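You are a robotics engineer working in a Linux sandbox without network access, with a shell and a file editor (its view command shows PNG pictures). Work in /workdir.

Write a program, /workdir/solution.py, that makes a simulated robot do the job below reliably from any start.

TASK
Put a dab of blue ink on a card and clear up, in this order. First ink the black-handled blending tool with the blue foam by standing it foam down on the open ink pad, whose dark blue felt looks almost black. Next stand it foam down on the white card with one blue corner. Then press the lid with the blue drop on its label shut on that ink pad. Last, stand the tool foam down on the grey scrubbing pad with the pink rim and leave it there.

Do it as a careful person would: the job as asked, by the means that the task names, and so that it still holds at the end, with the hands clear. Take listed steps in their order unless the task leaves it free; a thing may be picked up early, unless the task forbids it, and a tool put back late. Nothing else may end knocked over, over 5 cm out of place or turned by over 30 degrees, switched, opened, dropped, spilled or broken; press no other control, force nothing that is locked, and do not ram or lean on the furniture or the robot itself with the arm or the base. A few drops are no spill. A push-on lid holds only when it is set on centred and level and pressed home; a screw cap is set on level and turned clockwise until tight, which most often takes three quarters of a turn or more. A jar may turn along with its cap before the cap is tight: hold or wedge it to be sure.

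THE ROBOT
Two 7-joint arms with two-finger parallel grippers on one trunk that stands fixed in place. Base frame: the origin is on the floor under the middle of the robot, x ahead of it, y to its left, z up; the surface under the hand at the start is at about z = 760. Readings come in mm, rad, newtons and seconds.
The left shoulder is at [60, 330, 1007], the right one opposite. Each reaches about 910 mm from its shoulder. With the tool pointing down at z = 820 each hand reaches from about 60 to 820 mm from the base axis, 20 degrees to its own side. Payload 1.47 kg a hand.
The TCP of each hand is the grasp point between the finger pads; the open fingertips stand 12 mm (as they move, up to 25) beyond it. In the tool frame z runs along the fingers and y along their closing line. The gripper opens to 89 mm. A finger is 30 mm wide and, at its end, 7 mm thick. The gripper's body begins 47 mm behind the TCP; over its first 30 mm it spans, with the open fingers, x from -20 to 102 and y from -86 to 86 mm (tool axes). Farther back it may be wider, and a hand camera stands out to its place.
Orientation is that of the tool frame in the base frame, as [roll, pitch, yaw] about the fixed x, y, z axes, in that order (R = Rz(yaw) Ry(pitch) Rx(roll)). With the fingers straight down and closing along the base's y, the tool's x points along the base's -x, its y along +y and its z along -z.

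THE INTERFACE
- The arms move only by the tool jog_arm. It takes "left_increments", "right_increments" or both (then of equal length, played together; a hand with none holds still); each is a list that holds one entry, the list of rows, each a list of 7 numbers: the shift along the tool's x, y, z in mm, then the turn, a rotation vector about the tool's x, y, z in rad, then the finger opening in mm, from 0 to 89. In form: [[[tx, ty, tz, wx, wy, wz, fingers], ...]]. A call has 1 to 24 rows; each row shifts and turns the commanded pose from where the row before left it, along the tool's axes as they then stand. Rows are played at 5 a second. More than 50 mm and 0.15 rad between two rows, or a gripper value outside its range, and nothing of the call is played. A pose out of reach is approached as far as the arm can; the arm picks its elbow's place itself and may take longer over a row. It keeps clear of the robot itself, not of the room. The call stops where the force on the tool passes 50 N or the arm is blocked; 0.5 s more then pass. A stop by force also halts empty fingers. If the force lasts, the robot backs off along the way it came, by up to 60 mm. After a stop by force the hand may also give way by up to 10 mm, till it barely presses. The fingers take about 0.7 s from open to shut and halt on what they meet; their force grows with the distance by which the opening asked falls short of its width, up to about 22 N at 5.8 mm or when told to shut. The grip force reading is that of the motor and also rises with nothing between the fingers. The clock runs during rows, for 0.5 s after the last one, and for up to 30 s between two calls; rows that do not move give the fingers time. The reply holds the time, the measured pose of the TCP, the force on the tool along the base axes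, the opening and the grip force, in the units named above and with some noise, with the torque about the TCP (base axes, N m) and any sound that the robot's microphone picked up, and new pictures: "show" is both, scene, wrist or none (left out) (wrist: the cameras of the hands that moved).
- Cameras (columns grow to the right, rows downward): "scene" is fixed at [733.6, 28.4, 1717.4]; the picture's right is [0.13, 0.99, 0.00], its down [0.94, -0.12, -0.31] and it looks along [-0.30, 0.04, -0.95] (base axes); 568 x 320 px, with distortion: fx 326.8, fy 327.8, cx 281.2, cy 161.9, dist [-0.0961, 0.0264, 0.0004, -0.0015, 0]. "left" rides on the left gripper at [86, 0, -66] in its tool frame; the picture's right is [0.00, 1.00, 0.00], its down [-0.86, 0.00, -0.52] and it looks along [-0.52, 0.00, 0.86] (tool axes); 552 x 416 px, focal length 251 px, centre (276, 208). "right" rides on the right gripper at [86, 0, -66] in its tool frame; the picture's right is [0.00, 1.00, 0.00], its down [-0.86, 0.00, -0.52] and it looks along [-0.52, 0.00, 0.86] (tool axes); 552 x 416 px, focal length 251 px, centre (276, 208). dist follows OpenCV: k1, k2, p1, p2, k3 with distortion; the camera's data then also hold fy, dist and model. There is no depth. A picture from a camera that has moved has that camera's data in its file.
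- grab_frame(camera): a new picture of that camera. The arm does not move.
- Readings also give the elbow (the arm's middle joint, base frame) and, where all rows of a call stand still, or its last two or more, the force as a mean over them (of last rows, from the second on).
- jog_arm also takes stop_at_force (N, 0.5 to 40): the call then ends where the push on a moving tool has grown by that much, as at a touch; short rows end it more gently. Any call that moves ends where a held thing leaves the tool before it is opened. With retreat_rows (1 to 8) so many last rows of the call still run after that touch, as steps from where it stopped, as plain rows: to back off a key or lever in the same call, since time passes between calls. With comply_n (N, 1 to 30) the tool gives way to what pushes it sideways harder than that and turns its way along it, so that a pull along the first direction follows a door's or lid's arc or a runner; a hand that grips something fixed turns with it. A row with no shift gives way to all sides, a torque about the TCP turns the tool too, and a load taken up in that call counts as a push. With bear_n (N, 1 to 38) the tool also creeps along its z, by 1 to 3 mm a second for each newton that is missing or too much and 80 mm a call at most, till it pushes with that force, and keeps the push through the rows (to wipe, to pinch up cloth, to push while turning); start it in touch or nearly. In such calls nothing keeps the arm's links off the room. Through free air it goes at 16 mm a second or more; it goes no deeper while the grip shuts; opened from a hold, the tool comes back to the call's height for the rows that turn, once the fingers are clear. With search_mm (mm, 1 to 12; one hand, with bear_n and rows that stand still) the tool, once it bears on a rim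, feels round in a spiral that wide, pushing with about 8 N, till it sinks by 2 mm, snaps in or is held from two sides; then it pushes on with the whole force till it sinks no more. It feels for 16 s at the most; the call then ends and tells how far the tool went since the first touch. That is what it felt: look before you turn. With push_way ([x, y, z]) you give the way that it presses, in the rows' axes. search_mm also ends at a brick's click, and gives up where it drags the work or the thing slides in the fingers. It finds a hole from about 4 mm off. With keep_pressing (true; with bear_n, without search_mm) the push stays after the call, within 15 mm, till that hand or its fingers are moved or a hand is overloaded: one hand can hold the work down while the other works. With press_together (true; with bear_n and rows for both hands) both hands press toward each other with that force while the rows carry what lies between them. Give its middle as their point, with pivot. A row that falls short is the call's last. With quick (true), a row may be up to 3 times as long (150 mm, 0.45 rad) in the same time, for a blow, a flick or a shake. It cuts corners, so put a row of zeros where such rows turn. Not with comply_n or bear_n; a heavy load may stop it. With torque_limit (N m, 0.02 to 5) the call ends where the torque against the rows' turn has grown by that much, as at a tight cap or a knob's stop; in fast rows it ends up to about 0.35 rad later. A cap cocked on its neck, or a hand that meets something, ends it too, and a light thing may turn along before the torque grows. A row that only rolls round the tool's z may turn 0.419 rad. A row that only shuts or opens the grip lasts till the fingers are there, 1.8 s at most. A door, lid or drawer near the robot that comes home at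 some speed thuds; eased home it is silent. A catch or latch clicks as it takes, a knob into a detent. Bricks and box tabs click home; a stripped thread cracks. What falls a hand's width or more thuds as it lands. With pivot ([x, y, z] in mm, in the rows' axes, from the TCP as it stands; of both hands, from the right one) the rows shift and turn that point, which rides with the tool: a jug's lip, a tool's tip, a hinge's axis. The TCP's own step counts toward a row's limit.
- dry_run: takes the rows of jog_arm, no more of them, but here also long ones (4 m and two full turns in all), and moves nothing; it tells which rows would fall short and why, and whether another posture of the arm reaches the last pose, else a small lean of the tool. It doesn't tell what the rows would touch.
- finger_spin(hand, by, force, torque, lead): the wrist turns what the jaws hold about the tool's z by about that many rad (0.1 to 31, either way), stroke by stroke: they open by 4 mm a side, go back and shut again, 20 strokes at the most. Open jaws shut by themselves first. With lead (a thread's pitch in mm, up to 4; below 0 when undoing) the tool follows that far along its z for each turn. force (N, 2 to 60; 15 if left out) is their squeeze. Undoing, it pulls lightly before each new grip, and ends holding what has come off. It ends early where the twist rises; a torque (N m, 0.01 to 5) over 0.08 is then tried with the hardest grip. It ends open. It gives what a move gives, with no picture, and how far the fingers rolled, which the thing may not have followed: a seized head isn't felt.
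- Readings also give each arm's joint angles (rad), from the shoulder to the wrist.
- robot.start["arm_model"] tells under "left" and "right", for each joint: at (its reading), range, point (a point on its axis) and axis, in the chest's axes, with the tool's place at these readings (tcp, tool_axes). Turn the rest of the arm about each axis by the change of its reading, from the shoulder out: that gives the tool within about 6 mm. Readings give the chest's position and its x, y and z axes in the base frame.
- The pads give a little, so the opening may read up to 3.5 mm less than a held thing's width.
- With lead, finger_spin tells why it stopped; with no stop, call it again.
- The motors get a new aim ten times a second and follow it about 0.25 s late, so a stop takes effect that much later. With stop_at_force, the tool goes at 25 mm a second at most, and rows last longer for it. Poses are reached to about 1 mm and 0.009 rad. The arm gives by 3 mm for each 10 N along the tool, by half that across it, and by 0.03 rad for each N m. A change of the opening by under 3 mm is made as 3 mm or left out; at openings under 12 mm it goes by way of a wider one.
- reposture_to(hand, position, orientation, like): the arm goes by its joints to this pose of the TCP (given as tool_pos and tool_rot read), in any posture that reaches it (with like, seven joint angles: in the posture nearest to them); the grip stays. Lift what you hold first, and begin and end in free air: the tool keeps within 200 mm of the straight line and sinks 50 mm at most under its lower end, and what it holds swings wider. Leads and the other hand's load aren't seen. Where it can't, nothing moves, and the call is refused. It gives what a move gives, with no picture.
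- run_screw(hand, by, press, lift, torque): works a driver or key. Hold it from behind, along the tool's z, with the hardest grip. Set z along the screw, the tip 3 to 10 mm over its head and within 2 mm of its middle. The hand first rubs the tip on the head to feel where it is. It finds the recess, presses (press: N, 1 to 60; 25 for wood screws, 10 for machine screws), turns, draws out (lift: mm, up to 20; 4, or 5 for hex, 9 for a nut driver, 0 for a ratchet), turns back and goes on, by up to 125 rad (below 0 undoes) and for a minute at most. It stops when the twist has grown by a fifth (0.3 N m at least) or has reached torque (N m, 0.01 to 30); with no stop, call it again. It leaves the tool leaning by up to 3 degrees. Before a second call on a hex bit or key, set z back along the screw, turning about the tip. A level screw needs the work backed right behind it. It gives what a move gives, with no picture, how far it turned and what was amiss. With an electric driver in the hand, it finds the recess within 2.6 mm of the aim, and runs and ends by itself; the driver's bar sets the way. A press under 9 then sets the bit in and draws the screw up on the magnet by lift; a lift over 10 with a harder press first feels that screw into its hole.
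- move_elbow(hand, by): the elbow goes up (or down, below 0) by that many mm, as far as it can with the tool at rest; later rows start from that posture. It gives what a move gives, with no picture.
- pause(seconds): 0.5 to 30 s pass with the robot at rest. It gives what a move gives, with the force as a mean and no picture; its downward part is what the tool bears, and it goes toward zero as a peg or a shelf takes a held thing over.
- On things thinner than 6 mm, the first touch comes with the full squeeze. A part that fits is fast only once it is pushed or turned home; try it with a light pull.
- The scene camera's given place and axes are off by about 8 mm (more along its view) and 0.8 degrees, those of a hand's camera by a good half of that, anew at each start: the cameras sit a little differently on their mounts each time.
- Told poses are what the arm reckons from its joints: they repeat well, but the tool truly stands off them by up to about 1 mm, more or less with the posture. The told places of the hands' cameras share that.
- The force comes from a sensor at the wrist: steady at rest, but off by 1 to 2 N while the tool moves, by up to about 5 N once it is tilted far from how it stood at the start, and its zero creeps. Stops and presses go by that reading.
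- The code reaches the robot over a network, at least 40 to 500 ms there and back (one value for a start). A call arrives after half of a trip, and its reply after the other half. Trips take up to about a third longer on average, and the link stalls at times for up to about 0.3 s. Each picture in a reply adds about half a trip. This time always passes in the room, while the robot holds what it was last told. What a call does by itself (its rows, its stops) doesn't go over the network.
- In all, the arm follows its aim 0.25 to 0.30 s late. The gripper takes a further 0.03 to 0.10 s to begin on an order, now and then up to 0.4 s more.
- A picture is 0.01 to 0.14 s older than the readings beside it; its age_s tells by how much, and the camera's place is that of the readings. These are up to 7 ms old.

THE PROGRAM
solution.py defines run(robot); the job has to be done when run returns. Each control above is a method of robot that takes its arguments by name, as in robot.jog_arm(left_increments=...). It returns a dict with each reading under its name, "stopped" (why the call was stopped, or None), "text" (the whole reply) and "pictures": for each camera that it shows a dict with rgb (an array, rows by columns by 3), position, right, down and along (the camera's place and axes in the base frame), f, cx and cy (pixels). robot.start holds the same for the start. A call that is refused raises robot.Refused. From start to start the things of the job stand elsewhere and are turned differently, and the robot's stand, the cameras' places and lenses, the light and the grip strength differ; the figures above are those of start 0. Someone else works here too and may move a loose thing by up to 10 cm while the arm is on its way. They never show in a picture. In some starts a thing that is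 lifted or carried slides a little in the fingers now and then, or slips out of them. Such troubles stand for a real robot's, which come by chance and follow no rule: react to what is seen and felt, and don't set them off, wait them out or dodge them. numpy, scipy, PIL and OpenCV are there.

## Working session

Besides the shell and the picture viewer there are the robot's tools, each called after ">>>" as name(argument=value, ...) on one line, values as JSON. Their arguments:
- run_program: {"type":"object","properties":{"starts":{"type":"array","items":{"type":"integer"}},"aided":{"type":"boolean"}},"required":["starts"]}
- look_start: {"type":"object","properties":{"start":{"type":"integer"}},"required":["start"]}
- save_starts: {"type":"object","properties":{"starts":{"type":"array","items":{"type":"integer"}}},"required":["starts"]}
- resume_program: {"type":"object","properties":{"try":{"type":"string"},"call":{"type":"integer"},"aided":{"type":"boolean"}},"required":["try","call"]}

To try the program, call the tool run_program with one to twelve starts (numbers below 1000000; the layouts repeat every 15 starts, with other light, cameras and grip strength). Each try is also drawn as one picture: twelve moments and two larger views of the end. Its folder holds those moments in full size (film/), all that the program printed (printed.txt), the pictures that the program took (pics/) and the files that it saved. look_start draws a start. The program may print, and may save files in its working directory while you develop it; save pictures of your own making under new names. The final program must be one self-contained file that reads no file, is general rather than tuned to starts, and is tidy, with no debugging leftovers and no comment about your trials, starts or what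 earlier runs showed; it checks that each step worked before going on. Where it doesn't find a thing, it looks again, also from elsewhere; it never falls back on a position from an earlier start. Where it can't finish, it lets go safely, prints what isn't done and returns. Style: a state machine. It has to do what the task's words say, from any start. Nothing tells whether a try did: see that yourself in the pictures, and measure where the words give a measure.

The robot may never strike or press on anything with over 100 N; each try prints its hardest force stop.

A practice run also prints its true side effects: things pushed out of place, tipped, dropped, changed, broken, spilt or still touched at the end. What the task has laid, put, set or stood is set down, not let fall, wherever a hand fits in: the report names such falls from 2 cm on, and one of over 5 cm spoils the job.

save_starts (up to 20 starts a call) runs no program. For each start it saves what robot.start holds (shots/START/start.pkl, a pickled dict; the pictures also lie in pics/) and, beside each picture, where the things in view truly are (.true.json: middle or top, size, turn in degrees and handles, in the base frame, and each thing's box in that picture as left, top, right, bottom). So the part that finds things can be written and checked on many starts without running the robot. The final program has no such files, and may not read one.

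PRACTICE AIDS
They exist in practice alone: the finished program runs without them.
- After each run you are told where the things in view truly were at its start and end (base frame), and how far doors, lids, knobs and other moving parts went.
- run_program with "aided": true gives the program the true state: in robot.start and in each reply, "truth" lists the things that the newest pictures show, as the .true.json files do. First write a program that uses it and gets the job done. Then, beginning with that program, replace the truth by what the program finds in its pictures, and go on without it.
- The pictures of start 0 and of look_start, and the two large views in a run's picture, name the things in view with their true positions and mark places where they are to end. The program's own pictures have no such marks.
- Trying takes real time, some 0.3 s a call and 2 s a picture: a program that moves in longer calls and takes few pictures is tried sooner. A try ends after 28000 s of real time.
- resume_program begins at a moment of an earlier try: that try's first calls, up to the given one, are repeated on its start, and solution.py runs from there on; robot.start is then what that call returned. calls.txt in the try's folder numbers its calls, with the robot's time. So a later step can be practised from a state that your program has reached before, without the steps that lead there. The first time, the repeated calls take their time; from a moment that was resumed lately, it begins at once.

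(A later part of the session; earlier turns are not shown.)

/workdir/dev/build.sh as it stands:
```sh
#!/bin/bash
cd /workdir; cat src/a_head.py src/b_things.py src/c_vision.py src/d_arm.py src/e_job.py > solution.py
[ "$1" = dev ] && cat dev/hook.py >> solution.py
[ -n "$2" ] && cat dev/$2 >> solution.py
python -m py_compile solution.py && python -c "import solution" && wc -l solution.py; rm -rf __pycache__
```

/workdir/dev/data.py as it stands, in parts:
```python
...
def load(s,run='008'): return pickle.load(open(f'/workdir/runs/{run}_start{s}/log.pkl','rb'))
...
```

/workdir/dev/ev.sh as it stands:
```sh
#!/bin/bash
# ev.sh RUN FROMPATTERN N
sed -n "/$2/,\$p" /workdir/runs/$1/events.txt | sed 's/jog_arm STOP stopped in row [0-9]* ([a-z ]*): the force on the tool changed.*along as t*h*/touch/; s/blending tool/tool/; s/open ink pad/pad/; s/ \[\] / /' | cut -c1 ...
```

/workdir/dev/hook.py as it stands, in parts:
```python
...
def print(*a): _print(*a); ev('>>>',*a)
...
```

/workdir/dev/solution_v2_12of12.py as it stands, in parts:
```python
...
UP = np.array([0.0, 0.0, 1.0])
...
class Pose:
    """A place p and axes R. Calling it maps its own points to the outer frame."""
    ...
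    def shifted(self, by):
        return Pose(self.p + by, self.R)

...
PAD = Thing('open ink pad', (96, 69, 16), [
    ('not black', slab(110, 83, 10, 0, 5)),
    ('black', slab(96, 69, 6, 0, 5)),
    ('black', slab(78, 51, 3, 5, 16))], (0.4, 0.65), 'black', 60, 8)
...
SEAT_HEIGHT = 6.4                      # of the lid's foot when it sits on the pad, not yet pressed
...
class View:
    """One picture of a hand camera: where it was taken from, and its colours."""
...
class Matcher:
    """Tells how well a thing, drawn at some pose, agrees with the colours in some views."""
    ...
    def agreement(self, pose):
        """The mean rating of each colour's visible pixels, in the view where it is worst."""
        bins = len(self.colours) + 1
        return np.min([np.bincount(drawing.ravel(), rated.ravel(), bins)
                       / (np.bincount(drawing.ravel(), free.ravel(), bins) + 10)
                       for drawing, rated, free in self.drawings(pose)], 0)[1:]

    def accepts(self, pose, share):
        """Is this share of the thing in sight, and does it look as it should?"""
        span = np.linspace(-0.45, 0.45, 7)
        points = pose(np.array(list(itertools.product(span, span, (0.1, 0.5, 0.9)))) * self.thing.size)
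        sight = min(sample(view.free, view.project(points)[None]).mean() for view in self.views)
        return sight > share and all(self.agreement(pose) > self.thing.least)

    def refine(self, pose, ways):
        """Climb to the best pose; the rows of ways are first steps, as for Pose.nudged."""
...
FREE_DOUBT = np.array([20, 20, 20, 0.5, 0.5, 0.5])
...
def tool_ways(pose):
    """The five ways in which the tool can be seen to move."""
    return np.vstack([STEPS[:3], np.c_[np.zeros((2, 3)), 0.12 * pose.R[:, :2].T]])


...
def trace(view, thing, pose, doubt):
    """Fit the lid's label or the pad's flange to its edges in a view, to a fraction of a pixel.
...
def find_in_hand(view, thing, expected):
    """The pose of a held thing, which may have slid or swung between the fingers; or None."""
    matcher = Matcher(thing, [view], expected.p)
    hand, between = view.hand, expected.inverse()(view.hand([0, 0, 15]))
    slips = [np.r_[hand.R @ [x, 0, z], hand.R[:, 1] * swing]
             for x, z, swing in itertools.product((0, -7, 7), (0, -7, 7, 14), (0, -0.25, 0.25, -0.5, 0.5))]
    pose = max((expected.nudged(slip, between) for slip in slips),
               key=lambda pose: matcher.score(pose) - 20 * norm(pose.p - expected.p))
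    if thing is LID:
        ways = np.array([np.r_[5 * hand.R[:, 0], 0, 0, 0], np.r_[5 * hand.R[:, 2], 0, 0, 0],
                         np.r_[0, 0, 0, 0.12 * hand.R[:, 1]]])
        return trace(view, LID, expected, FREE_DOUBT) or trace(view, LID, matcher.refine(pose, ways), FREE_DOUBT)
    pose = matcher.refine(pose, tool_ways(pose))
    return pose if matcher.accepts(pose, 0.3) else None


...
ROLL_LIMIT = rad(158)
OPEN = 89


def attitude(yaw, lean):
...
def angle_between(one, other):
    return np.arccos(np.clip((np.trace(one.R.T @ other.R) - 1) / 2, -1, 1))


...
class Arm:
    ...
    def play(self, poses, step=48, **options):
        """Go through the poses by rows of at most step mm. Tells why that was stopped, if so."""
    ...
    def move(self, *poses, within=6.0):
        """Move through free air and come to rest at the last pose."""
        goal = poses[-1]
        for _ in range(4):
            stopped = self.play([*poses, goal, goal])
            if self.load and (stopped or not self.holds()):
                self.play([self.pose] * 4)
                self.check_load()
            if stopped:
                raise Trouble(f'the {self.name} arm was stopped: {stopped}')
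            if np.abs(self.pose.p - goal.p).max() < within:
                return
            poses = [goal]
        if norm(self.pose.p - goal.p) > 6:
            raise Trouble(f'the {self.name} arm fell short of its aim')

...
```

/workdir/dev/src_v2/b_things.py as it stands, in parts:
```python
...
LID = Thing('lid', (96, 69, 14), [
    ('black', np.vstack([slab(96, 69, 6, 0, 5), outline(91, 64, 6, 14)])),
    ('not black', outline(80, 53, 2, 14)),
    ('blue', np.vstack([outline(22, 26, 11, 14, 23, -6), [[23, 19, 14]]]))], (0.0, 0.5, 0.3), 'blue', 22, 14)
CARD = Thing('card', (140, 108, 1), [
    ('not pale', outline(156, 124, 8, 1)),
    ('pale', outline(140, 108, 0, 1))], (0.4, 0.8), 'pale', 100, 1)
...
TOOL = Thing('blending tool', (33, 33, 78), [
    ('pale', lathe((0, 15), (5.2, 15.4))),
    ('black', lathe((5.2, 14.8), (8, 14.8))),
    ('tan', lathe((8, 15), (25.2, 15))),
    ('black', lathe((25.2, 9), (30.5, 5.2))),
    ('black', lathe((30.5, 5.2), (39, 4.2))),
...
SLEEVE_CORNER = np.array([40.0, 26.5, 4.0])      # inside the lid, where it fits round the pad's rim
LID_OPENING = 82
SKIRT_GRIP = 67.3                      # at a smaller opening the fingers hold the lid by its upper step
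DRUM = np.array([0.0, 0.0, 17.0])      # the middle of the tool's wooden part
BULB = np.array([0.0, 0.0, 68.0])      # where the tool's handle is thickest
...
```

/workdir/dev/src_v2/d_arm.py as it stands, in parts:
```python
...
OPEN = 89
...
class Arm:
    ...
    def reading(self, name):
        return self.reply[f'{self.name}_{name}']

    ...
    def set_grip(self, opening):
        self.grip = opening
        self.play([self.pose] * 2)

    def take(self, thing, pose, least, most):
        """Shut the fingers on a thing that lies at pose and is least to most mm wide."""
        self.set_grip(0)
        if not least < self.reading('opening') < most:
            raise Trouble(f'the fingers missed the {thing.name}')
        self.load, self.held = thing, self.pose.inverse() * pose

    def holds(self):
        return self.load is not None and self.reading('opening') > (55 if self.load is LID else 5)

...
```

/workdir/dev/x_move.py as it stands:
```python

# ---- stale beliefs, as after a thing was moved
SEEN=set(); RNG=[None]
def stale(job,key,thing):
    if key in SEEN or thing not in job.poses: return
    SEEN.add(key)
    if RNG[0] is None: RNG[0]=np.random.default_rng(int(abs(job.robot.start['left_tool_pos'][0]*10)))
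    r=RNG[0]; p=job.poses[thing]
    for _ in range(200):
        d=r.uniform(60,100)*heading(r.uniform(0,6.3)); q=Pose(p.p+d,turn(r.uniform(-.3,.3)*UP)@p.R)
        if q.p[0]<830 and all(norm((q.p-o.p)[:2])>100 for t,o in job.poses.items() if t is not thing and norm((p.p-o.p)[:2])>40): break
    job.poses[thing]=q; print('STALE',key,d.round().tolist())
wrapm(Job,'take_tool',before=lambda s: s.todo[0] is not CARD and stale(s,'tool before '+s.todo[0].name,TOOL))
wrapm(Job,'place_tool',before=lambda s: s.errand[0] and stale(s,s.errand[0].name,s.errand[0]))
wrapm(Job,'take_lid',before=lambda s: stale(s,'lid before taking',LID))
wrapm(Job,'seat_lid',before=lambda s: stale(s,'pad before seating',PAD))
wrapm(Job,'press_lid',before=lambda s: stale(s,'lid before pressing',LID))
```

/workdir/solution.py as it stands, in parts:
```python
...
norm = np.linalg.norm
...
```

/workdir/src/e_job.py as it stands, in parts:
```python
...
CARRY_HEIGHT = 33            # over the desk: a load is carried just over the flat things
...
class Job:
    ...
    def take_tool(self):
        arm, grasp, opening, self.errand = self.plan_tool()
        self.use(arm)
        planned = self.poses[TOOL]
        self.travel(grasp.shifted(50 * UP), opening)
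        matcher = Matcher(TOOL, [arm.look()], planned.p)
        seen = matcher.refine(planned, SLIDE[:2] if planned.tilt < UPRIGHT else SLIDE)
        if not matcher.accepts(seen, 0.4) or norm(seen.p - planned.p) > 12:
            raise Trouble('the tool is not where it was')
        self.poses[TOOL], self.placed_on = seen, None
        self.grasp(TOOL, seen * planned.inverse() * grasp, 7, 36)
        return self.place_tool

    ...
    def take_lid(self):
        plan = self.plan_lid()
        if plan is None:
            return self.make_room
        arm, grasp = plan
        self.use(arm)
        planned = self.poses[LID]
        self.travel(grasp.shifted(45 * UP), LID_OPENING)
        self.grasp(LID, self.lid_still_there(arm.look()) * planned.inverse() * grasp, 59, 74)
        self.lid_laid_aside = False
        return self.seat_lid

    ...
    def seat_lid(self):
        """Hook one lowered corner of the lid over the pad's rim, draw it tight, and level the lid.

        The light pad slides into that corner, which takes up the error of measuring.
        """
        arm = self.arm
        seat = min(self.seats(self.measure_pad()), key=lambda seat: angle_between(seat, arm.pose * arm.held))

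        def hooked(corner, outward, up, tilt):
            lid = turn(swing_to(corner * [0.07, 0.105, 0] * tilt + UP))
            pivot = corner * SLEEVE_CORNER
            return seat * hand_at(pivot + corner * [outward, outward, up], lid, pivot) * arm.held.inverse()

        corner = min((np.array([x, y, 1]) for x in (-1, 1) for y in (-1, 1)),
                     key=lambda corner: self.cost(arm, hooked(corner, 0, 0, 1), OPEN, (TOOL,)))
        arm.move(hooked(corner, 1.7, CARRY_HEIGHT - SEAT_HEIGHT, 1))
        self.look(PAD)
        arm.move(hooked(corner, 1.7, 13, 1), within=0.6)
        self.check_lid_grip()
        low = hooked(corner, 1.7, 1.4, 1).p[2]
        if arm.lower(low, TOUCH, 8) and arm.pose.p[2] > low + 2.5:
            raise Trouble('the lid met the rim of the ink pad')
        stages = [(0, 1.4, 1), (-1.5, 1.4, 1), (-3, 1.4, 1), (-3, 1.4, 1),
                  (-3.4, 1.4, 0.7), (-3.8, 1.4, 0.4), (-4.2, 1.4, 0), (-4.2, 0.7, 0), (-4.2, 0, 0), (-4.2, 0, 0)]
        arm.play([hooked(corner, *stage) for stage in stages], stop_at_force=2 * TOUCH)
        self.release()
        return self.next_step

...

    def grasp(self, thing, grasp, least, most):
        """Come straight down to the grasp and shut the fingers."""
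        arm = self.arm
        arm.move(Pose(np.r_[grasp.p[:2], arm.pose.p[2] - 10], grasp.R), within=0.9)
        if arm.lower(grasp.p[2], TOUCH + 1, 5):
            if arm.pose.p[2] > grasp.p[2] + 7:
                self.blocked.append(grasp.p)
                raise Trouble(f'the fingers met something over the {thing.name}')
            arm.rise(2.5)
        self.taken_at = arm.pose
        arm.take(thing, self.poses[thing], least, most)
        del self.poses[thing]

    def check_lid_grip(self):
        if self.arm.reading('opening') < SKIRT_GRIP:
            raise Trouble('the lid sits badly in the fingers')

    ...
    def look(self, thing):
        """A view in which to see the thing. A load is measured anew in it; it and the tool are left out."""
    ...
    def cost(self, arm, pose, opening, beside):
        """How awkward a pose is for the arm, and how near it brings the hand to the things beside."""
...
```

```bash
cd /workdir && python - <<'E'
def sub(p,a,b):
    s=open(p).read(); assert s.count(a)==1,(p,a); open(p,'w').write(s.replace(a,b))
sub('src/b_things.py',"LID_OPENING = 82\n","LID_OPENING = 82\nLID_SQUEEZE = 56                       # a full grip, yet fingers that lose the lid do not sweep shut over the pad\n")
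sub('src/d_arm.py','''    def take(self, thing, pose, least, most):
        """Shut the fingers on a thing that lies at pose and is least to most mm wide."""
        self.set_grip(0)
        if not least < self.reading('opening') < most:
''','''    def take(self, thing, pose, squeeze, most):
        """Drive the fingers toward the opening squeeze, on a thing that lies at pose and is at most this wide."""
        self.set_grip(squeeze)
        if not squeeze + 6 < self.reading('opening') < most:
''')
sub('src/d_arm.py',"self.reading('opening') > (55 if self.load is LID else 5)","self.reading('opening') > self.grip + 5")
sub('src/e_job.py',"grasp, 7, 36)","grasp, 0, 36)")
sub('src/e_job.py',"grasp, 59, 74)","grasp, LID_SQUEEZE, 74)")
sub('src/e_job.py',"def grasp(self, thing, grasp, least, most):","def grasp(self, thing, grasp, squeeze, most):")
sub('src/e_job.py',"self.poses[thing], least, most)","self.poses[thing], squeeze, most)")
sub('src/e_job.py','''        corner = min((np.array([x, y, 1]) for x in (-1, 1) for y in (-1, 1)),
                     key=lambda corner: self.cost(arm, hooked(corner, 0, 0, 1), OPEN, (TOOL,)))
''','''        def drawback(corner):      # the pad is best drawn away from the card
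            clearance = norm(seat(-10 * corner) - self.poses[CARD].p)
            return self.cost(arm, hooked(corner, 0, 0, 1), OPEN, (TOOL,)) - clearance / 50

        corner = min((np.array([x, y, 1]) for x in (-1, 1) for y in (-1, 1)), key=drawback)
''')
E
dev/build.sh dev x_move.py && tail -2 solution.py && grep -c STALE solution.py
```

```text
1479 solution.py
wrapm(Job,'seat_lid',before=lambda s: stale(s,'pad before seating',PAD))
wrapm(Job,'press_lid',before=lambda s: stale(s,'lid before pressing',LID))
1
```

>>> run_program(starts=[1,4,9,13])

```text
start 1: the program ran to its end; ended at 469 s after 265 calls; force stops 0; side effects: none; picture: runs/037_start1/film.png
truly, at the start (base frame, mm): blending tool for blue ink middle [653.0, -56.0, 773.0], turned -84.0 degrees; blue ink pad middle [645.0, 158.0, 768.0], turned -59.0 degrees; white card with a blue corner middle [639.0, 27.0, 761.0], its own corners [[570.0, 81.0, 760.0], [569.0, -27.0, 760.0], [709.0, -28.0, 760.0], [709.0, 80.0, 760.0]], 100% lying open; stamp scrubbing pad middle [630.0, -244.0, 767.0], turned 73.0 degrees; blue foam pad middle [692.0, -51.0, 779.0], turned -84.0 degrees; ink roller middle [617.0, -420.0, 767.0], turned -90.0 degrees; blue ink pad lid middle [734.0, 201.0, 767.0], turned -64.0 degrees; rubber roller middle [685.0, -420.0, 776.0], turned to 1.8 degrees (shut 0.0, open 360.0)
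truly, at the end (base frame, mm): blending tool for blue ink middle [630.0, -245.0, 816.0], turned -161.0 degrees; white card with a blue corner middle [639.0, 26.0, 761.0], its own corners [[569.0, 81.0, 760.0], [569.0, -27.0, 760.0], [709.0, -28.0, 760.0], [709.0, 80.0, 760.0]], 100% lying open; stamp scrubbing pad middle [630.0, -244.0, 767.0], turned 73.0 degrees; cream card middle [620.0, 515.0, 761.0], its own corners [[552.0, 571.0, 760.0], [548.0, 463.0, 760.0], [688.0, 459.0, 760.0], [692.0, 567.0, 760.0]], 100% lying open; craft heat tool middle [646.0, -535.0, 785.0], turned -90.0 degrees; stamping platform lid middle [628.0, 730.0, 773.0], turned to -0.5 degrees (shut 0.0, open 171.0); stamping platform middle [631.0, 730.0, 769.0], turned -90.0 degrees; ink roller middle [617.0, -420.0, 767.0], turned -90.0 degrees; rubber roller middle [685.0, -420.0, 776.0], turned to 1.8 degrees (shut 0.0, open 360.0)
truly, parts that move: rubber roller turns from 0 (shut) to 360 (open) degrees: 1.8 at the start, 1.8 to 1.8 on the way, 1.8 at the end; heat tool switch turns from -12 (shut) to 12 (open) degrees: -12 at the start, -12 to -12 on the way, -12 at the end; stamping platform lid turns from 0 (shut) to 171 (open) degrees: -0.5 at the start, -0.5 to -0.5 on the way, -0.5 at the end
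STALE tool before open ink pad [-13.0, -76.0, 0.0]
take_tool: the tool is not where it was
STALE open ink pad [-75.0, -42.0, 0.0]
Done: stand the tool on the ink pad
STALE card [48.0, -53.0, 0.0]
place_tool: the place for the tool is out of reach
Done: stand the tool on the card
STALE lid before taking [52.0, -38.0, 0.0]
take_lid: the lid is not where it was
STALE pad before seating [-80.0, 25.0, 0.0]
seat_lid: the ink pad is not where it was
STALE lid before pressing [-89.0, 31.0, 0.0]
press_lid: the lid is not where it was
The lid snapped home.
Done: press the lid shut on the ink pad
STALE tool before scrubbing pad [-56.0, -76.0, 0.0]
take_tool: the tool is not where it was
STALE scrubbing pad [61.0, 64.0, 0.0]
place_tool: the scrubbing pad is not where it was
Done: leave the tool on the scrubbing pad
All done.
calls 265 pics 73 time 469.3 cpu 25

start 4: the program ran to its end; ended at 409 s after 235 calls; force stops 0; side effects: none; picture: runs/037_start4/film.png
truly, at the start (base frame, mm): blending tool for blue ink middle [753.0, -156.0, 773.0], turned -84.0 degrees; blue ink pad middle [690.0, 43.0, 768.0], turned -124.0 degrees; white card with a blue corner middle [739.0, -74.0, 761.0], its own corners [[670.0, -19.0, 760.0], [669.0, -127.0, 760.0], [809.0, -128.0, 760.0], [809.0, -20.0, 760.0]], 100% lying open; stamp scrubbing pad middle [655.0, -255.0, 767.0], turned -171.0 degrees; blue foam pad middle [791.0, -151.0, 779.0], turned -84.0 degrees
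truly, at the end (base frame, mm): blending tool for blue ink middle [654.0, -258.0, 816.0], turned 165.0 degrees; white card with a blue corner middle [737.0, -67.0, 761.0], its own corners [[666.0, -14.0, 760.0], [668.0, -122.0, 760.0], [807.0, -121.0, 760.0], [806.0, -13.0, 760.0]], 100% lying open; stamp scrubbing pad middle [655.0, -255.0, 767.0], turned -171.0 degrees; stamping platform lid middle [728.0, 630.0, 773.0], turned to -0.5 degrees (shut 0.0, open 171.0); stamping platform middle [731.0, 630.0, 769.0], turned -90.0 degrees; cream card middle [720.0, 415.0, 761.0], its own corners [[652.0, 471.0, 760.0], [648.0, 363.0, 760.0], [788.0, 358.0, 760.0], [792.0, 466.0, 760.0]], 100% lying open
truly, parts that move: heat tool switch turns from -12 (shut) to 12 (open) degrees: -12 at the start, -12 to -12 on the way, -12 at the end; rubber roller turns from 0 (shut) to 360 (open) degrees: 1.8 at the start, 1.8 to 1.8 on the way, 1.8 at the end; stamping platform lid turns from 0 (shut) to 171 (open) degrees: -0.5 at the start, -0.5 to -0.5 on the way, -0.5 at the end; tool stand turntable turns from 0 (shut) to 360 (open) degrees: -0 at the start, -0 to -0 on the way, -0 at the end
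STALE tool before open ink pad [-51.0, -46.0, 0.0]
take_tool: the tool is not where it was
STALE open ink pad [36.0, 58.0, 0.0]
place_tool: the open ink pad is not where it was
Done: stand the tool on the ink pad
STALE card [-34.0, -64.0, 0.0]
Done: stand the tool on the card
STALE lid before taking [-45.0, -74.0, 0.0]
take_lid: the lid is not where it was
STALE pad before seating [-58.0, 73.0, 0.0]
STALE lid before pressing [10.0, 71.0, 0.0]
press_lid: the lid is not where it was
The lid snapped home.
Done: press the lid shut on the ink pad
STALE tool before scrubbing pad [22.0, -67.0, 0.0]
take_tool: the tool is not where it was
STALE scrubbing pad [-18.0, 82.0, 0.0]
Done: leave the tool on the scrubbing pad
All done.
calls 235 pics 64 time 408.7 cpu 23

start 9: the program ran to its end; ended at 470 s after 261 calls; force stops 0; side effects: none; picture: runs/037_start9/film.png
truly, at the start (base frame, mm): blending tool for blue ink middle [653.0, -156.0, 773.0], turned -84.0 degrees; blue ink pad middle [578.0, 59.0, 768.0], turned -98.0 degrees; white card with a blue corner middle [639.0, -74.0, 761.0], its own corners [[570.0, -19.0, 760.0], [569.0, -127.0, 760.0], [709.0, -128.0, 760.0], [709.0, -20.0, 760.0]], 100% lying open; stamp scrubbing pad middle [424.0, -340.0, 767.0], turned 88.0 degrees; blue ink pad lid middle [734.0, 101.0, 767.0], turned -64.0 degrees; cream card middle [620.0, 415.0, 761.0], its own corners [[552.0, 471.0, 760.0], [548.0, 363.0, 760.0], [688.0, 358.0, 760.0], [692.0, 466.0, 760.0]], 100% lying open; blue foam pad middle [691.0, -151.0, 779.0], turned -84.0 degrees
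truly, at the end (base frame, mm): blending tool for blue ink middle [424.0, -339.0, 816.0], turned -137.0 degrees; white card with a blue corner middle [639.0, -74.0, 761.0], its own corners [[569.0, -20.0, 760.0], [569.0, -128.0, 760.0], [709.0, -128.0, 760.0], [709.0, -20.0, 760.0]], 100% lying open; stamp scrubbing pad middle [424.0, -340.0, 767.0], turned 88.0 degrees; ink roller middle [617.0, -520.0, 767.0], turned -90.0 degrees; stamping platform lid middle [628.0, 630.0, 773.0], turned to -0.5 degrees (shut 0.0, open 171.0); stamping platform middle [631.0, 630.0, 769.0], turned -90.0 degrees; blue foam pad middle [424.0, -339.0, 777.0], turned -137.0 degrees; rubber roller middle [684.0, -520.0, 776.0], turned to 1.8 degrees (shut 0.0, open 360.0); cream card middle [620.0, 415.0, 761.0], its own corners [[552.0, 471.0, 760.0], [548.0, 363.0, 760.0], [688.0, 358.0, 760.0], [692.0, 466.0, 760.0]], 100% lying open
truly, parts that move: heat tool switch turns from -12 (shut) to 12 (open) degrees: -12 at the start, -12 to -12 on the way, -12 at the end; rubber roller turns from 0 (shut) to 360 (open) degrees: 1.8 at the start, 1.8 to 1.8 on the way, 1.8 at the end; stamping platform lid turns from 0 (shut) to 171 (open) degrees: -0.5 at the start, -0.5 to -0.5 on the way, -0.5 at the end; tool stand turntable turns from 0 (shut) to 360 (open) degrees: -0 at the start, -0 to -0 on the way, -0 at the end
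STALE tool before open ink pad [85.0, 27.0, 0.0]
take_tool: the tool is not where it was
STALE open ink pad [-53.0, 35.0, 0.0]
place_tool: the open ink pad is not where it was
Done: stand the tool on the ink pad
STALE card [24.0, -70.0, 0.0]
Done: stand the tool on the card
STALE lid before taking [82.0, -45.0, 0.0]
take_lid: the lid is not where it was
STALE pad before seating [-60.0, 17.0, 0.0]
STALE lid before pressing [-31.0, -82.0, 0.0]
press_lid: the lid is not where it was
The lid snapped home.
Done: press the lid shut on the ink pad
STALE tool before scrubbing pad [47.0, 77.0, 0.0]
take_tool: the tool is not where it was
STALE scrubbing pad [60.0, -25.0, 0.0]
place_tool: the scrubbing pad is not where it was
Done: leave the tool on the scrubbing pad
All done.
calls 261 pics 72 time 470.2 cpu 26

start 13: the program ran to its end; ended at 458 s after 279 calls; force stops 0; side effects: none; picture: runs/037_start13/film.png
truly, at the start (base frame, mm): blending tool for blue ink middle [753.0, -56.0, 773.0], turned -84.0 degrees; blue ink pad middle [647.0, 176.0, 768.0], turned 114.0 degrees; white card with a blue corner middle [739.0, 26.0, 761.0], its own corners [[670.0, 81.0, 760.0], [669.0, -27.0, 760.0], [809.0, -28.0, 760.0], [809.0, 80.0, 760.0]], 100% lying open; stamp scrubbing pad middle [612.0, -139.0, 767.0], turned 110.0 degrees; embosser lever middle [717.0, -740.0, 875.0], turned to -0.0 degrees (shut 0.0, open 33.0); seal embosser middle [737.0, -740.0, 803.0], turned -90.0 degrees; embosser die middle [760.0, -740.0, 783.0], slid to -0.0 (shut 0.0, open 8.0); craft heat tool middle [746.0, -535.0, 785.0], turned -90.0 degrees; cream card middle [720.0, 515.0, 761.0], its own corners [[652.0, 571.0, 760.0], [648.0, 463.0, 760.0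], [788.0, 458.0, 760.0], [792.0, 566.0, 760.0]], 100% lying open; blue ink pad lid middle [834.0, 201.0, 767.0], turned -64.0 degrees
truly, at the end (base frame, mm): blending tool for blue ink middle [609.0, -140.0, 816.0], turned -169.0 degrees; white card with a blue corner middle [739.0, 26.0, 761.0], its own corners [[670.0, 81.0, 760.0], [669.0, -27.0, 760.0], [809.0, -28.0, 760.0], [809.0, 80.0, 760.0]], 100% lying open; stamp scrubbing pad middle [612.0, -139.0, 767.0], turned 110.0 degrees; embosser lever middle [717.0, -740.0, 875.0], turned to -0.0 degrees (shut 0.0, open 33.0); cream card middle [720.0, 515.0, 761.0], its own corners [[652.0, 571.0, 760.0], [648.0, 463.0, 760.0], [788.0, 458.0, 760.0], [792.0, 566.0, 760.0]], 100% lying open; stamping platform lid middle [728.0, 730.0, 773.0], turned to -0.5 degrees (shut 0.0, open 171.0); ink roller middle [717.0, -420.0, 767.0], turned -90.0 degrees; stamping platform middle [731.0, 730.0, 769.0], turned -90.0 degrees; craft heat tool middle [746.0, -535.0, 785.0], turned -90.0 degrees; seal embosser middle [737.0, -740.0, 803.0], turned -90.0 degrees; embosser die middle [760.0, -740.0, 783.0], slid to -0.0 (shut 0.0, open 8.0); heat tool switch middle [805.0, -536.0, 815.0], turned to -12.0 degrees (shut -12.0, open 12.0)
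truly, parts that move: embosser lever turns from 0 (shut) to 33 (open) degrees: -0 at the start, -0 to -0 on the way, -0 at the end; embosser die slides from 0 (shut) to 8 (open) mm: -0 at the start, -0 to -0 on the way, -0 at the end; heat tool switch turns from -12 (shut) to 12 (open) degrees: -12 at the start, -12 to -12 on the way, -12 at the end; stamping platform lid turns from 0 (shut) to 171 (open) degrees: -0.5 at the start, -0.5 to -0.5 on the way, -0.5 at the end; rubber roller turns from 0 (shut) to 360 (open) degrees: 1.8 at the start, 1.8 to 1.8 on the way, 1.8 at the end
STALE tool before open ink pad [-54.0, -57.0, 0.0]
take_tool: the tool is not where it was
STALE open ink pad [-41.0, -73.0, 0.0]
Done: stand the tool on the ink pad
STALE card [-66.0, -73.0, 0.0]
Done: stand the tool on the card
STALE lid before taking [-60.0, -52.0, 0.0]
take_lid: the lid is not where it was
STALE pad before seating [72.0, -10.0, 0.0]
seat_lid: the ink pad is not where it was
seat_lid: the lid sits badly in the fingers
seat_lid: the lid slipped out of the fingers
STALE lid before pressing [-70.0, 52.0, 0.0]
press_lid: the lid is not where it was
The lid snapped home.
Done: press the lid shut on the ink pad
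STALE tool before scrubbing pad [-51.0, -86.0, 0.0]
take_tool: the tool is not where it was
STALE scrubbing pad [-32.0, 59.0, 0.0]
Done: leave the tool on the scrubbing pad
All done.
calls 279 pics 76 time 458.4 cpu 24
```

```bash
cd /workdir; for r in 036 037; do for s in 1 4 9 13; do echo -n "$r $s: "; grep seat_lid runs/${r}_start$s/moves.txt | grep -E 'open 6[89]' | sed 's/.* gf \([0-9.]*\) .*/\1/' | awk '{a+=$1;n++} END{printf "mean grip force %.1f over %d calls\n",a/n,n}'; done; done; grep -E 'take_lid|seat_lid|recover' runs/037_start13/moves.txt | grep -E 'grip 56' | sed 's/ q \[.*\] t/ t/; s/ T \[[^]]*\]//' | cut -c1-165 | head -34; dev/ev.sh 037_start13 'STALE pad before' 70 | grep -E 'traced|gripped|before grasp|release|>>>|follow' | head -28
```

```text
036 1: mean grip force 27.7 over 6 calls
036 4: mean grip force 27.8 over 10 calls
036 9: mean grip force 25.9 over 6 calls
036 13: mean grip force 27.8 over 6 calls
037 1: mean grip force 27.8 over 9 calls
037 4: mean grip force 27.9 over 10 calls
037 9: mean grip force 25.9 over 7 calls
037 13: mean grip force 27.9 over 11 calls
123 take_lid l rows 2  grip 56.0 goal [832.1, 202.8, 785.1] off [0.0, 0.1, 0.1] F [0.6, 0.0, 0.8] open 68.8 gf 27.8 t 230.9 None
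124 seat_lid l rows 3  grip 56.0 goal [832.1, 202.9, 818.2] off [0.6, 0.1, -0.1] F [0.4, -0.2, 0.3] open 68.8 gf 27.4 t 232.1 None
125 seat_lid l rows 9  grip 56.0 goal [670.6, 219.2, 818.2] off [-0.5, 0.2, -0.3] F [0.6, -0.1, 0.3] open 68.8 gf 27.6 t 234.5 None
127 recover l rows 10  grip 56.0 goal [570.5, 5.7, 805.9] off [0.6, 0.2, 0.1] F [0.4, -0.2, 0.4] open 68.8 gf 27.9 t 237.5 None
128 recover l rows 22 3.5 grip 56.0 goal [571.1, 5.9, 781.2] off [0.3, -0.2, 4.3] F [0.4, 0.0, 1.1] open 68.8 gf 27.9 t 242.0 stopped in row 20 (left hand): the forc
145 take_lid l rows 2  grip 56.0 goal [576.6, -1.6, 784.3] off [0.0, 0.0, 0.3] F [0.4, 0.2, 1.2] open 68.8 gf 28.0 t 266.6 None
146 seat_lid l rows 3  grip 56.0 goal [576.6, -1.6, 817.6] off [-0.2, 0.2, -0.7] F [0.6, -0.4, 0.5] open 68.8 gf 28.0 t 267.8 None
147 seat_lid l rows 11  grip 56.0 goal [619.8, 232.6, 817.6] off [0.2, 0.0, -0.5] F [0.7, -0.2, 0.5] open 68.8 gf 28.2 t 270.6 None
149 seat_lid l rows 4  grip 56.0 goal [652.8, 168.0, 823.1] off [-0.2, 0.2, 0.0] F [0.4, -0.1, 0.5] open 66.0 gf 24.3 t 272.2 None
151 seat_lid l rows 8  grip 56.0 goal [644.9, 171.1, 789.3] off [3.4, -3.4, 14.2] F [0.1, -0.6, 23.5] open 64.8 gf 20.0 t 274.7 None
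152 seat_lid l rows 3  grip 56.0 goal [644.9, 171.1, 789.3] off [0.6, -0.4, 2.1] F [0.5, -0.5, 24.3] open 66.8 gf 27.2 t 275.9 None
153 seat_lid l rows 3  grip 56.0 goal [644.9, 171.1, 789.3] off [0.9, 0.5, 1.2] F [1.8, -1.1, 25.9] open 67.2 gf 28.0 t 277.1 None
154 seat_lid l rows 3  grip 56.0 goal [644.9, 171.1, 789.3] off [0.8, 0.5, 1.0] F [-0.3, 1.2, 28.3] open 67.2 gf 28.3 t 278.3 None
155 recover l rows 3  grip 56.0 goal [645.7, 171.6, 821.6] off [-5.3, 1.6, -18.2] F [0.3, -0.1, 0.3] open 67.2 gf 27.5 t 279.6 None
156 recover l rows 3  grip 56.0 goal [645.7, 171.6, 821.6] off [-0.3, -0.1, 0.2] F [0.6, -0.1, 0.6] open 67.2 gf 28.1 t 280.8 None
157 recover l rows 12  grip 56.0 goal [576.6, -1.6, 804.3] off [0.9, 0.0, 12.7] F [-7.5, 4.2, 18.3] open 66.4 gf 27.9 t 283.9 None
158 recover l rows 3  grip 56.0 goal [576.6, -1.6, 804.3] off [1.8, 2.8, -3.3] F [-3.7, 5.8, 12.9] open 65.2 gf 24.7 t 285.1 None
159 recover l rows 2 3.5 grip 56.0 goal [578.4, 1.2, 800.4] off [0.2, -0.4, 0.5] F [-3.1, 5.8, 13.4] open 65.2 gf 24.7 t 286.1 None
177 take_lid l rows 2  grip 56.0 goal [562.5, 4.6, 783.7] off [0.0, 0.0, 0.2] F [0.6, 0.0, 0.9] open 68.8 gf 28.1 t 313.7 None
178 seat_lid l rows 3  grip 56.0 goal [562.5, 4.6, 816.9] off [-0.6, 0.6, -0.4] F [0.8, 0.1, 0.4] open 68.8 gf 28.7 t 314.9 None
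179 seat_lid l rows 10  grip 56.0 goal [608.1, 226.1, 816.9] off [-0.0, 0.4, -0.5] F [0.8, -0.2, 0.7] open 55.5 gf 0.0 t 317.0 stopped in row 9 (left hand): the held
180 seat_lid l rows 4  grip 56.0 goal [608.1, 226.5, 816.4] off [0.0, -0.3, 0.0] F [0.8, -0.2, 0.7] open 55.5 gf 0.1 t 318.4 None
195 take_lid l rows 2  grip 56.0 goal [599.9, 224.0, 793.5] off [-0.1, 0.0, 0.2] F [0.0, -0.1, 1.7] open 68.8 gf 28.1 t 339.4 None
196 seat_lid l rows 3  grip 56.0 goal [599.8, 224.0, 826.9] off [0.1, 0.3, -0.1] F [0.6, 0.0, 0.4] open 68.8 gf 27.9 t 340.6 None
197 seat_lid l rows 6  grip 56.0 goal [608.3, 226.9, 817.0] off [0.0, -0.7, -0.3] F [0.4, 0.1, 0.6] open 68.8 gf 27.9 t 342.4 None
199 seat_lid l rows 4  grip 56.0 goal [644.0, 163.2, 821.9] off [0.0, 0.3, -0.2] F [0.4, -0.2, 0.6] open 68.8 gf 27.9 t 344.1 None
201 seat_lid l rows 3  grip 56.0 goal [644.0, 163.2, 808.4] off [-0.6, -0.1, 0.2] F [0.4, -0.1, 0.8] open 68.8 gf 27.4 t 345.4 None
202 seat_lid l rows 9 3.5 grip 56.0 goal [643.4, 163.1, 796.8] off [0.1, 0.1, 0.3] F [0.5, 0.1, 0.4] open 68.8 gf 27.7 t 347.9 None
203 seat_lid l rows 10 7.0 grip 56.0 goal [646.9, 173.9, 790.4] off [0.2, -0.2, 1.5] F [0.5, -0.3, 0.2] open 68.8 gf 27.9 t 350.2 stopped in row 9 (left hand): the f
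>>> STALE pad before seating [72.0, -10.0, 0.0]
   follow pad NONE
>>> seat_lid: the ink pad is not where it was
   release at [572.8, 4.1, 759.6] tilt 0.4 yaw,lean [-49.5, 41.4] F [0.4, 0.0, 1.1] rel pad [-28.75, 214.47, -0.37]
   traced lid [571.7, 4.3, 760.0] tilt 0.0
   before grasp lid [571.9, 3.8, 760.0] tilt 0.0
   gripped left 68.8 yaw,lean [-49.9, 24.0] off [0.5, -0.4, 1.1]
   follow pad [645.4, 175.2, 760.0] tilt 0.0
   traced pad [645.1, 175.0, 760.0] tilt 0.0
>>> seat_lid: the lid sits badly in the fingers
   release at [578.0, 5.9, 798.0] tilt 49.2 yaw,lean [-49.3, 24.1] F [-3.1, 5.8, 13.4] rel pad [-125.71, 132.03, 38.03]
   traced lid [558.2, 10.2, 760.0] tilt 0.0
   before grasp lid [558.0, 10.3, 760.0] tilt 0.0
   gripped left 68.8 yaw,lean [-44.9, 24.0] off [-0.1, -1.1, 0.4]
>>> seat_lid: the lid slipped out of the fingers
   release at [604.7, 232.5, 792.5] tilt 0.5 yaw,lean [-57.0, 24.0] F [0.8, -0.2, 0.7] rel pad [70.07, -0.13, 32.48]
   traced lid [599.5, 226.7, 769.1] tilt 9.7
   before grasp lid [599.5, 226.7, 769.0] tilt 10.0
   gripped left 68.8 yaw,lean [-58.6, 33.8] off [-0.2, -0.2, 0.5]
   follow pad [642.8, 173.7, 760.0] tilt 0.0
   traced pad [643.0, 173.2, 760.0] tilt 0.0
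   release at [644.5, 178.9, 767.9] tilt 0.2 yaw,lean [-58.0, 22.6] F [0.5, -0.3, 0.2] rel pad [3.44, -4.24, 7.87]
   traced lid [643.5, 179.5, 766.0] tilt 0.4
>>> STALE lid before pressing [-70.0, 52.0, 0.0]
>>> press_lid: the lid is not where it was
   traced lid [642.9, 179.8, 766.7] tilt 0.2
>>> The lid snapped home.
   traced lid [643.8, 179.3, 765.1] tilt 0.7
```

```bash
cd /workdir && grep -n -A14 'traced pad\|traced open ink pad' runs/037_start13/events.txt | head -12 | cut -c1-170; python - <<'E'
import pickle,cv2,numpy as np
L=pickle.load(open('runs/037_start13/log.pkl','rb'))['log']
out=[]
for e in L:
    if 146<e['call']<172:
        im=cv2.imdecode(e['pic']['rgb'],1)[...,::-1].copy(); cv2.putText(im,f"{e['call']} {e['state']} open {e['opening']}",(4,16),0,0.55,(0,255,255),1); out.append(im)
print(len(out))
cv2.imwrite('dev/a.png',np.hstack(out[:3]))
E
```

```text
90:   traced open ink pad [645.1, 175.0, 760.0] tilt 0.0
91-   in hand lid [651.9, 173.7, 819.9] tilt 54.8
92-      slid [11.0, -2.8, -19.5] [-18.5, -45.2, -4.0]
93->>> seat_lid: the lid sits badly in the fingers
94-recover l call 154 t 278.3 pic 46
95-   release at [578.0, 5.9, 798.0] tilt 49.2 yaw,lean [-49.3, 24.1] F [-3.1, 5.8, 13.4] rel pad [-125.71, 132.03, 38.03]
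96-inspect_lid l call 162 t 290.6 pic 46
97-   two views blending tool [737.4, 24.6, 761.8] tilt 0.6
98-   traced lid [558.2, 10.2, 760.0] tilt 0.0
99-take_lid l call 172 t 304.0 pic 50
100-   before grasp lid [558.0, 10.3, 760.0] tilt 0.0
101-   gripped left 68.8 yaw,lean [-44.9, 24.0] off [-0.1, -1.1, 0.4]
5
```

View /workdir/dev/a.png

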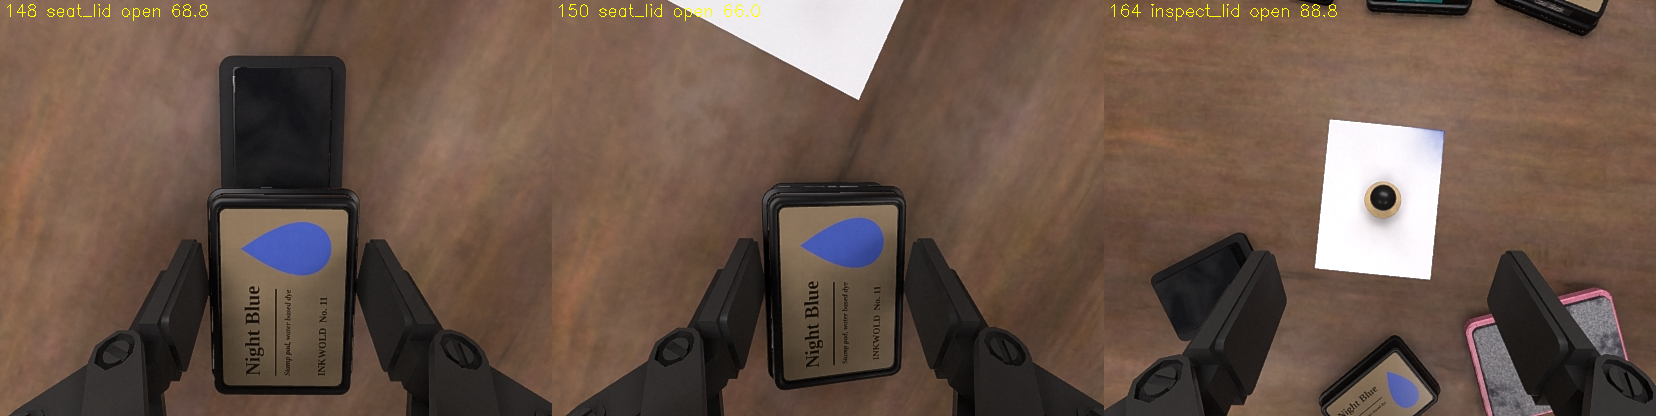

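```bash
cd /workdir && dev/build.sh && cat > dev/inhand.py <<'E'
import sys,glob,pickle
sys.path.insert(0,'/workdir')
import numpy as np,cv2,solution as S
from multiprocessing import Pool
def one(d):
    try: D=pickle.load(open(d+'/log.pkl','rb'))
    except Exception: return []
    out=[]
    for e in D['log']:
        if e.get('load')!='lid': continue
        try:
            pic=dict(e['pic']); pic['rgb']=cv2.imdecode(pic['rgb'],1)
            v=S.View(pic,S.Pose(*e['lens']),e['opening'],D['mount'][e['hand']],D['hue'][e['hand']])
        except Exception as x: continue
        ex=v.hand*S.Pose(*e['held']); p=S.find_in_hand(v,S.LID,ex); m=S.Matcher(S.LID,[v],ex.p)
        out.append((d[14:],e['call'],e['opening'],p and round(np.degrees(S.angle_between(p,ex)),1),p and round(S.norm(p.p-ex.p),1),p and m.agreement(p).round(2).tolist(),p and bool(m.accepts(p,0.3))))
    return out
if __name__=='__main__':
    R=sum(Pool(4).map(one,sorted(glob.glob('/workdir/runs/0[23]*'))),[])
    print(len(R),'none',sum(r[3] is None for r in R))
    good=[r for r in R if r[3] is not None and r[3]<3 and r[4]<3]
    print('small',len(good),'min agreement',np.min([r[5] for r in good],0),'accepted',sum(r[6] for r in good))
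    for r in R:
        if r not in good: print(r)
E
python dev/inhand.py | head -40
```

```text
1376 solution.py
73 none 0
small 72 min agreement [0.33 0.87 0.94] accepted 72
('037_start13', 150, 66.0, np.float64(49.1), np.float64(22.6), [-0.02, 0.76, 0.65], False)
```

```bash
cd /workdir && python - <<'E'
def sub(p,a,b):
    s=open(p).read(); assert s.count(a)==1,(p,a); open(p,'w').write(s.replace(a,b))
sub('src/c_vision.py','''        return trace(view, LID, expected, FREE_DOUBT) or trace(view, LID, matcher.refine(pose, ways), FREE_DOUBT)
    pose = matcher.refine(pose, tool_ways(pose))
    return pose if matcher.accepts(pose, 0.3) else None
''','''        pose = trace(view, LID, expected, FREE_DOUBT) or trace(view, LID, matcher.refine(pose, ways), FREE_DOUBT)
    else:
        pose = matcher.refine(pose, tool_ways(pose))
    return pose if pose and matcher.accepts(pose, 0.3) else None
''')
sub('src/d_arm.py','''            stopped = self.play([*poses, goal, goal])
''','''            stopped = self.play([*poses, goal, goal])
            if not stopped and norm(self.reading('force')) > BUMP_FORCE:
                stopped = 'it met something'
                self.play([self.pose.shifted(20 * UP)])
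''')
sub('src/d_arm.py',"OPEN = 89\n","OPEN = 89\nBUMP_FORCE = 15              # N; more than the force sensor can be off\n")
sub('src/e_job.py','''        arm.move(hooked(corner, 1.7, CARRY_HEIGHT - SEAT_HEIGHT, 1))
        self.look(PAD)
        arm.move(hooked(corner, 1.7, 13, 1), within=0.6)
''','''        high = CARRY_HEIGHT - SEAT_HEIGHT
        arm.move(hooked(corner, 1.7, high, 1))
        self.check_lid_grip()
        self.look(PAD)
        arm.move(hooked(corner, 1.7, high, 1), hooked(corner, 1.7, 13, 1), within=0.6)
''')
E
dev/build.sh && python dev/inhand.py && diff dev/solution_v2_12of12.py solution.py; awk 'length>120' solution.py | wc -l; grep -nE 'open\(|pickle|truth|STALE|hook ' solution.py; md5sum solution.py; cp solution.py dev/solution_v3.py
```

```text
1383 solution.py
73 none 1
small 72 min agreement [0.33 0.87 0.94] accepted 72
('037_start13', 150, 66.0, None, None, None, None)
153a154
> LID_SQUEEZE = 56                       # a full grip, yet fingers that lose the lid do not sweep shut over the pad
533,535c534,537
<         return trace(view, LID, expected, FREE_DOUBT) or trace(view, LID, matcher.refine(pose, ways), FREE_DOUBT)
<     pose = matcher.refine(pose, tool_ways(pose))
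<     return pose if matcher.accepts(pose, 0.3) else None
---
>         pose = trace(view, LID, expected, FREE_DOUBT) or trace(view, LID, matcher.refine(pose, ways), FREE_DOUBT)
>     else:
>         pose = matcher.refine(pose, tool_ways(pose))
>     return pose if pose and matcher.accepts(pose, 0.3) else None
544a547
> BUMP_FORCE = 15              # N; more than the force sensor can be off
681a685,687
>             if not stopped and norm(self.reading('force')) > BUMP_FORCE:
>                 stopped = 'it met something'
>                 self.play([self.pose.shifted(20 * UP)])
726,729c732,735
<     def take(self, thing, pose, least, most):
<         """Shut the fingers on a thing that lies at pose and is least to most mm wide."""
<         self.set_grip(0)
<         if not least < self.reading('opening') < most:
---
>     def take(self, thing, pose, squeeze, most):
>         """Drive the fingers toward the opening squeeze, on a thing that lies at pose and is at most this wide."""
>         self.set_grip(squeeze)
>         if not squeeze + 6 < self.reading('opening') < most:
734c740
<         return self.load is not None and self.reading('opening') > (55 if self.load is LID else 5)
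---
>         return self.load is not None and self.reading('opening') > self.grip + 5
759c765
< DAB_FORCE = 9                # a light push takes up the ink and leaves a clear dab
---
> DAB_FORCE = 9                # a light push takes up the ink and leaves the dab
862c868
<         self.grasp(TOOL, seen * planned.inverse() * grasp, 7, 36)
---
>         self.grasp(TOOL, seen * planned.inverse() * grasp, 0, 36)
905c911
<         elif seated or PAD not in self.poses or norm(lid.p - self.poses[PAD].p) > 80:
---
>         elif seated or PAD not in self.poses or norm(lid.p - self.poses[PAD].p) > norm(FLANGE):
923c929
<         self.grasp(LID, self.lid_still_there(arm.look()) * planned.inverse() * grasp, 59, 74)
---
>         self.grasp(LID, self.lid_still_there(arm.look()) * planned.inverse() * grasp, LID_SQUEEZE, 74)
946,948c952,959
<         corner = min((np.array([x, y, 1]) for x in (-1, 1) for y in (-1, 1)),
<                      key=lambda corner: self.cost(arm, hooked(corner, 0, 0, 1), OPEN, (TOOL,)))
<         arm.move(hooked(corner, 1.7, CARRY_HEIGHT - SEAT_HEIGHT, 1))
---
>         def drawback(corner):      # the pad is best drawn away from the card
>             clearance = norm(seat(-10 * corner) - self.poses[CARD].p)
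>             return self.cost(arm, hooked(corner, 0, 0, 1), OPEN, (TOOL,)) - clearance / 50
> 
>         corner = min((np.array([x, y, 1]) for x in (-1, 1) for y in (-1, 1)), key=drawback)
>         high = CARRY_HEIGHT - SEAT_HEIGHT
>         arm.move(hooked(corner, 1.7, high, 1))
>         self.check_lid_grip()
950c961
<         arm.move(hooked(corner, 1.7, 13, 1), within=0.6)
---
>         arm.move(hooked(corner, 1.7, high, 1), hooked(corner, 1.7, 13, 1), within=0.6)
1047c1058
<     def grasp(self, thing, grasp, least, most):
---
>     def grasp(self, thing, grasp, squeeze, most):
1057c1068
<         arm.take(thing, self.poses[thing], least, most)
---
>         arm.take(thing, self.poses[thing], squeeze, most)
0
21291e886f713659e323efcd16105d4b  solution.py
```

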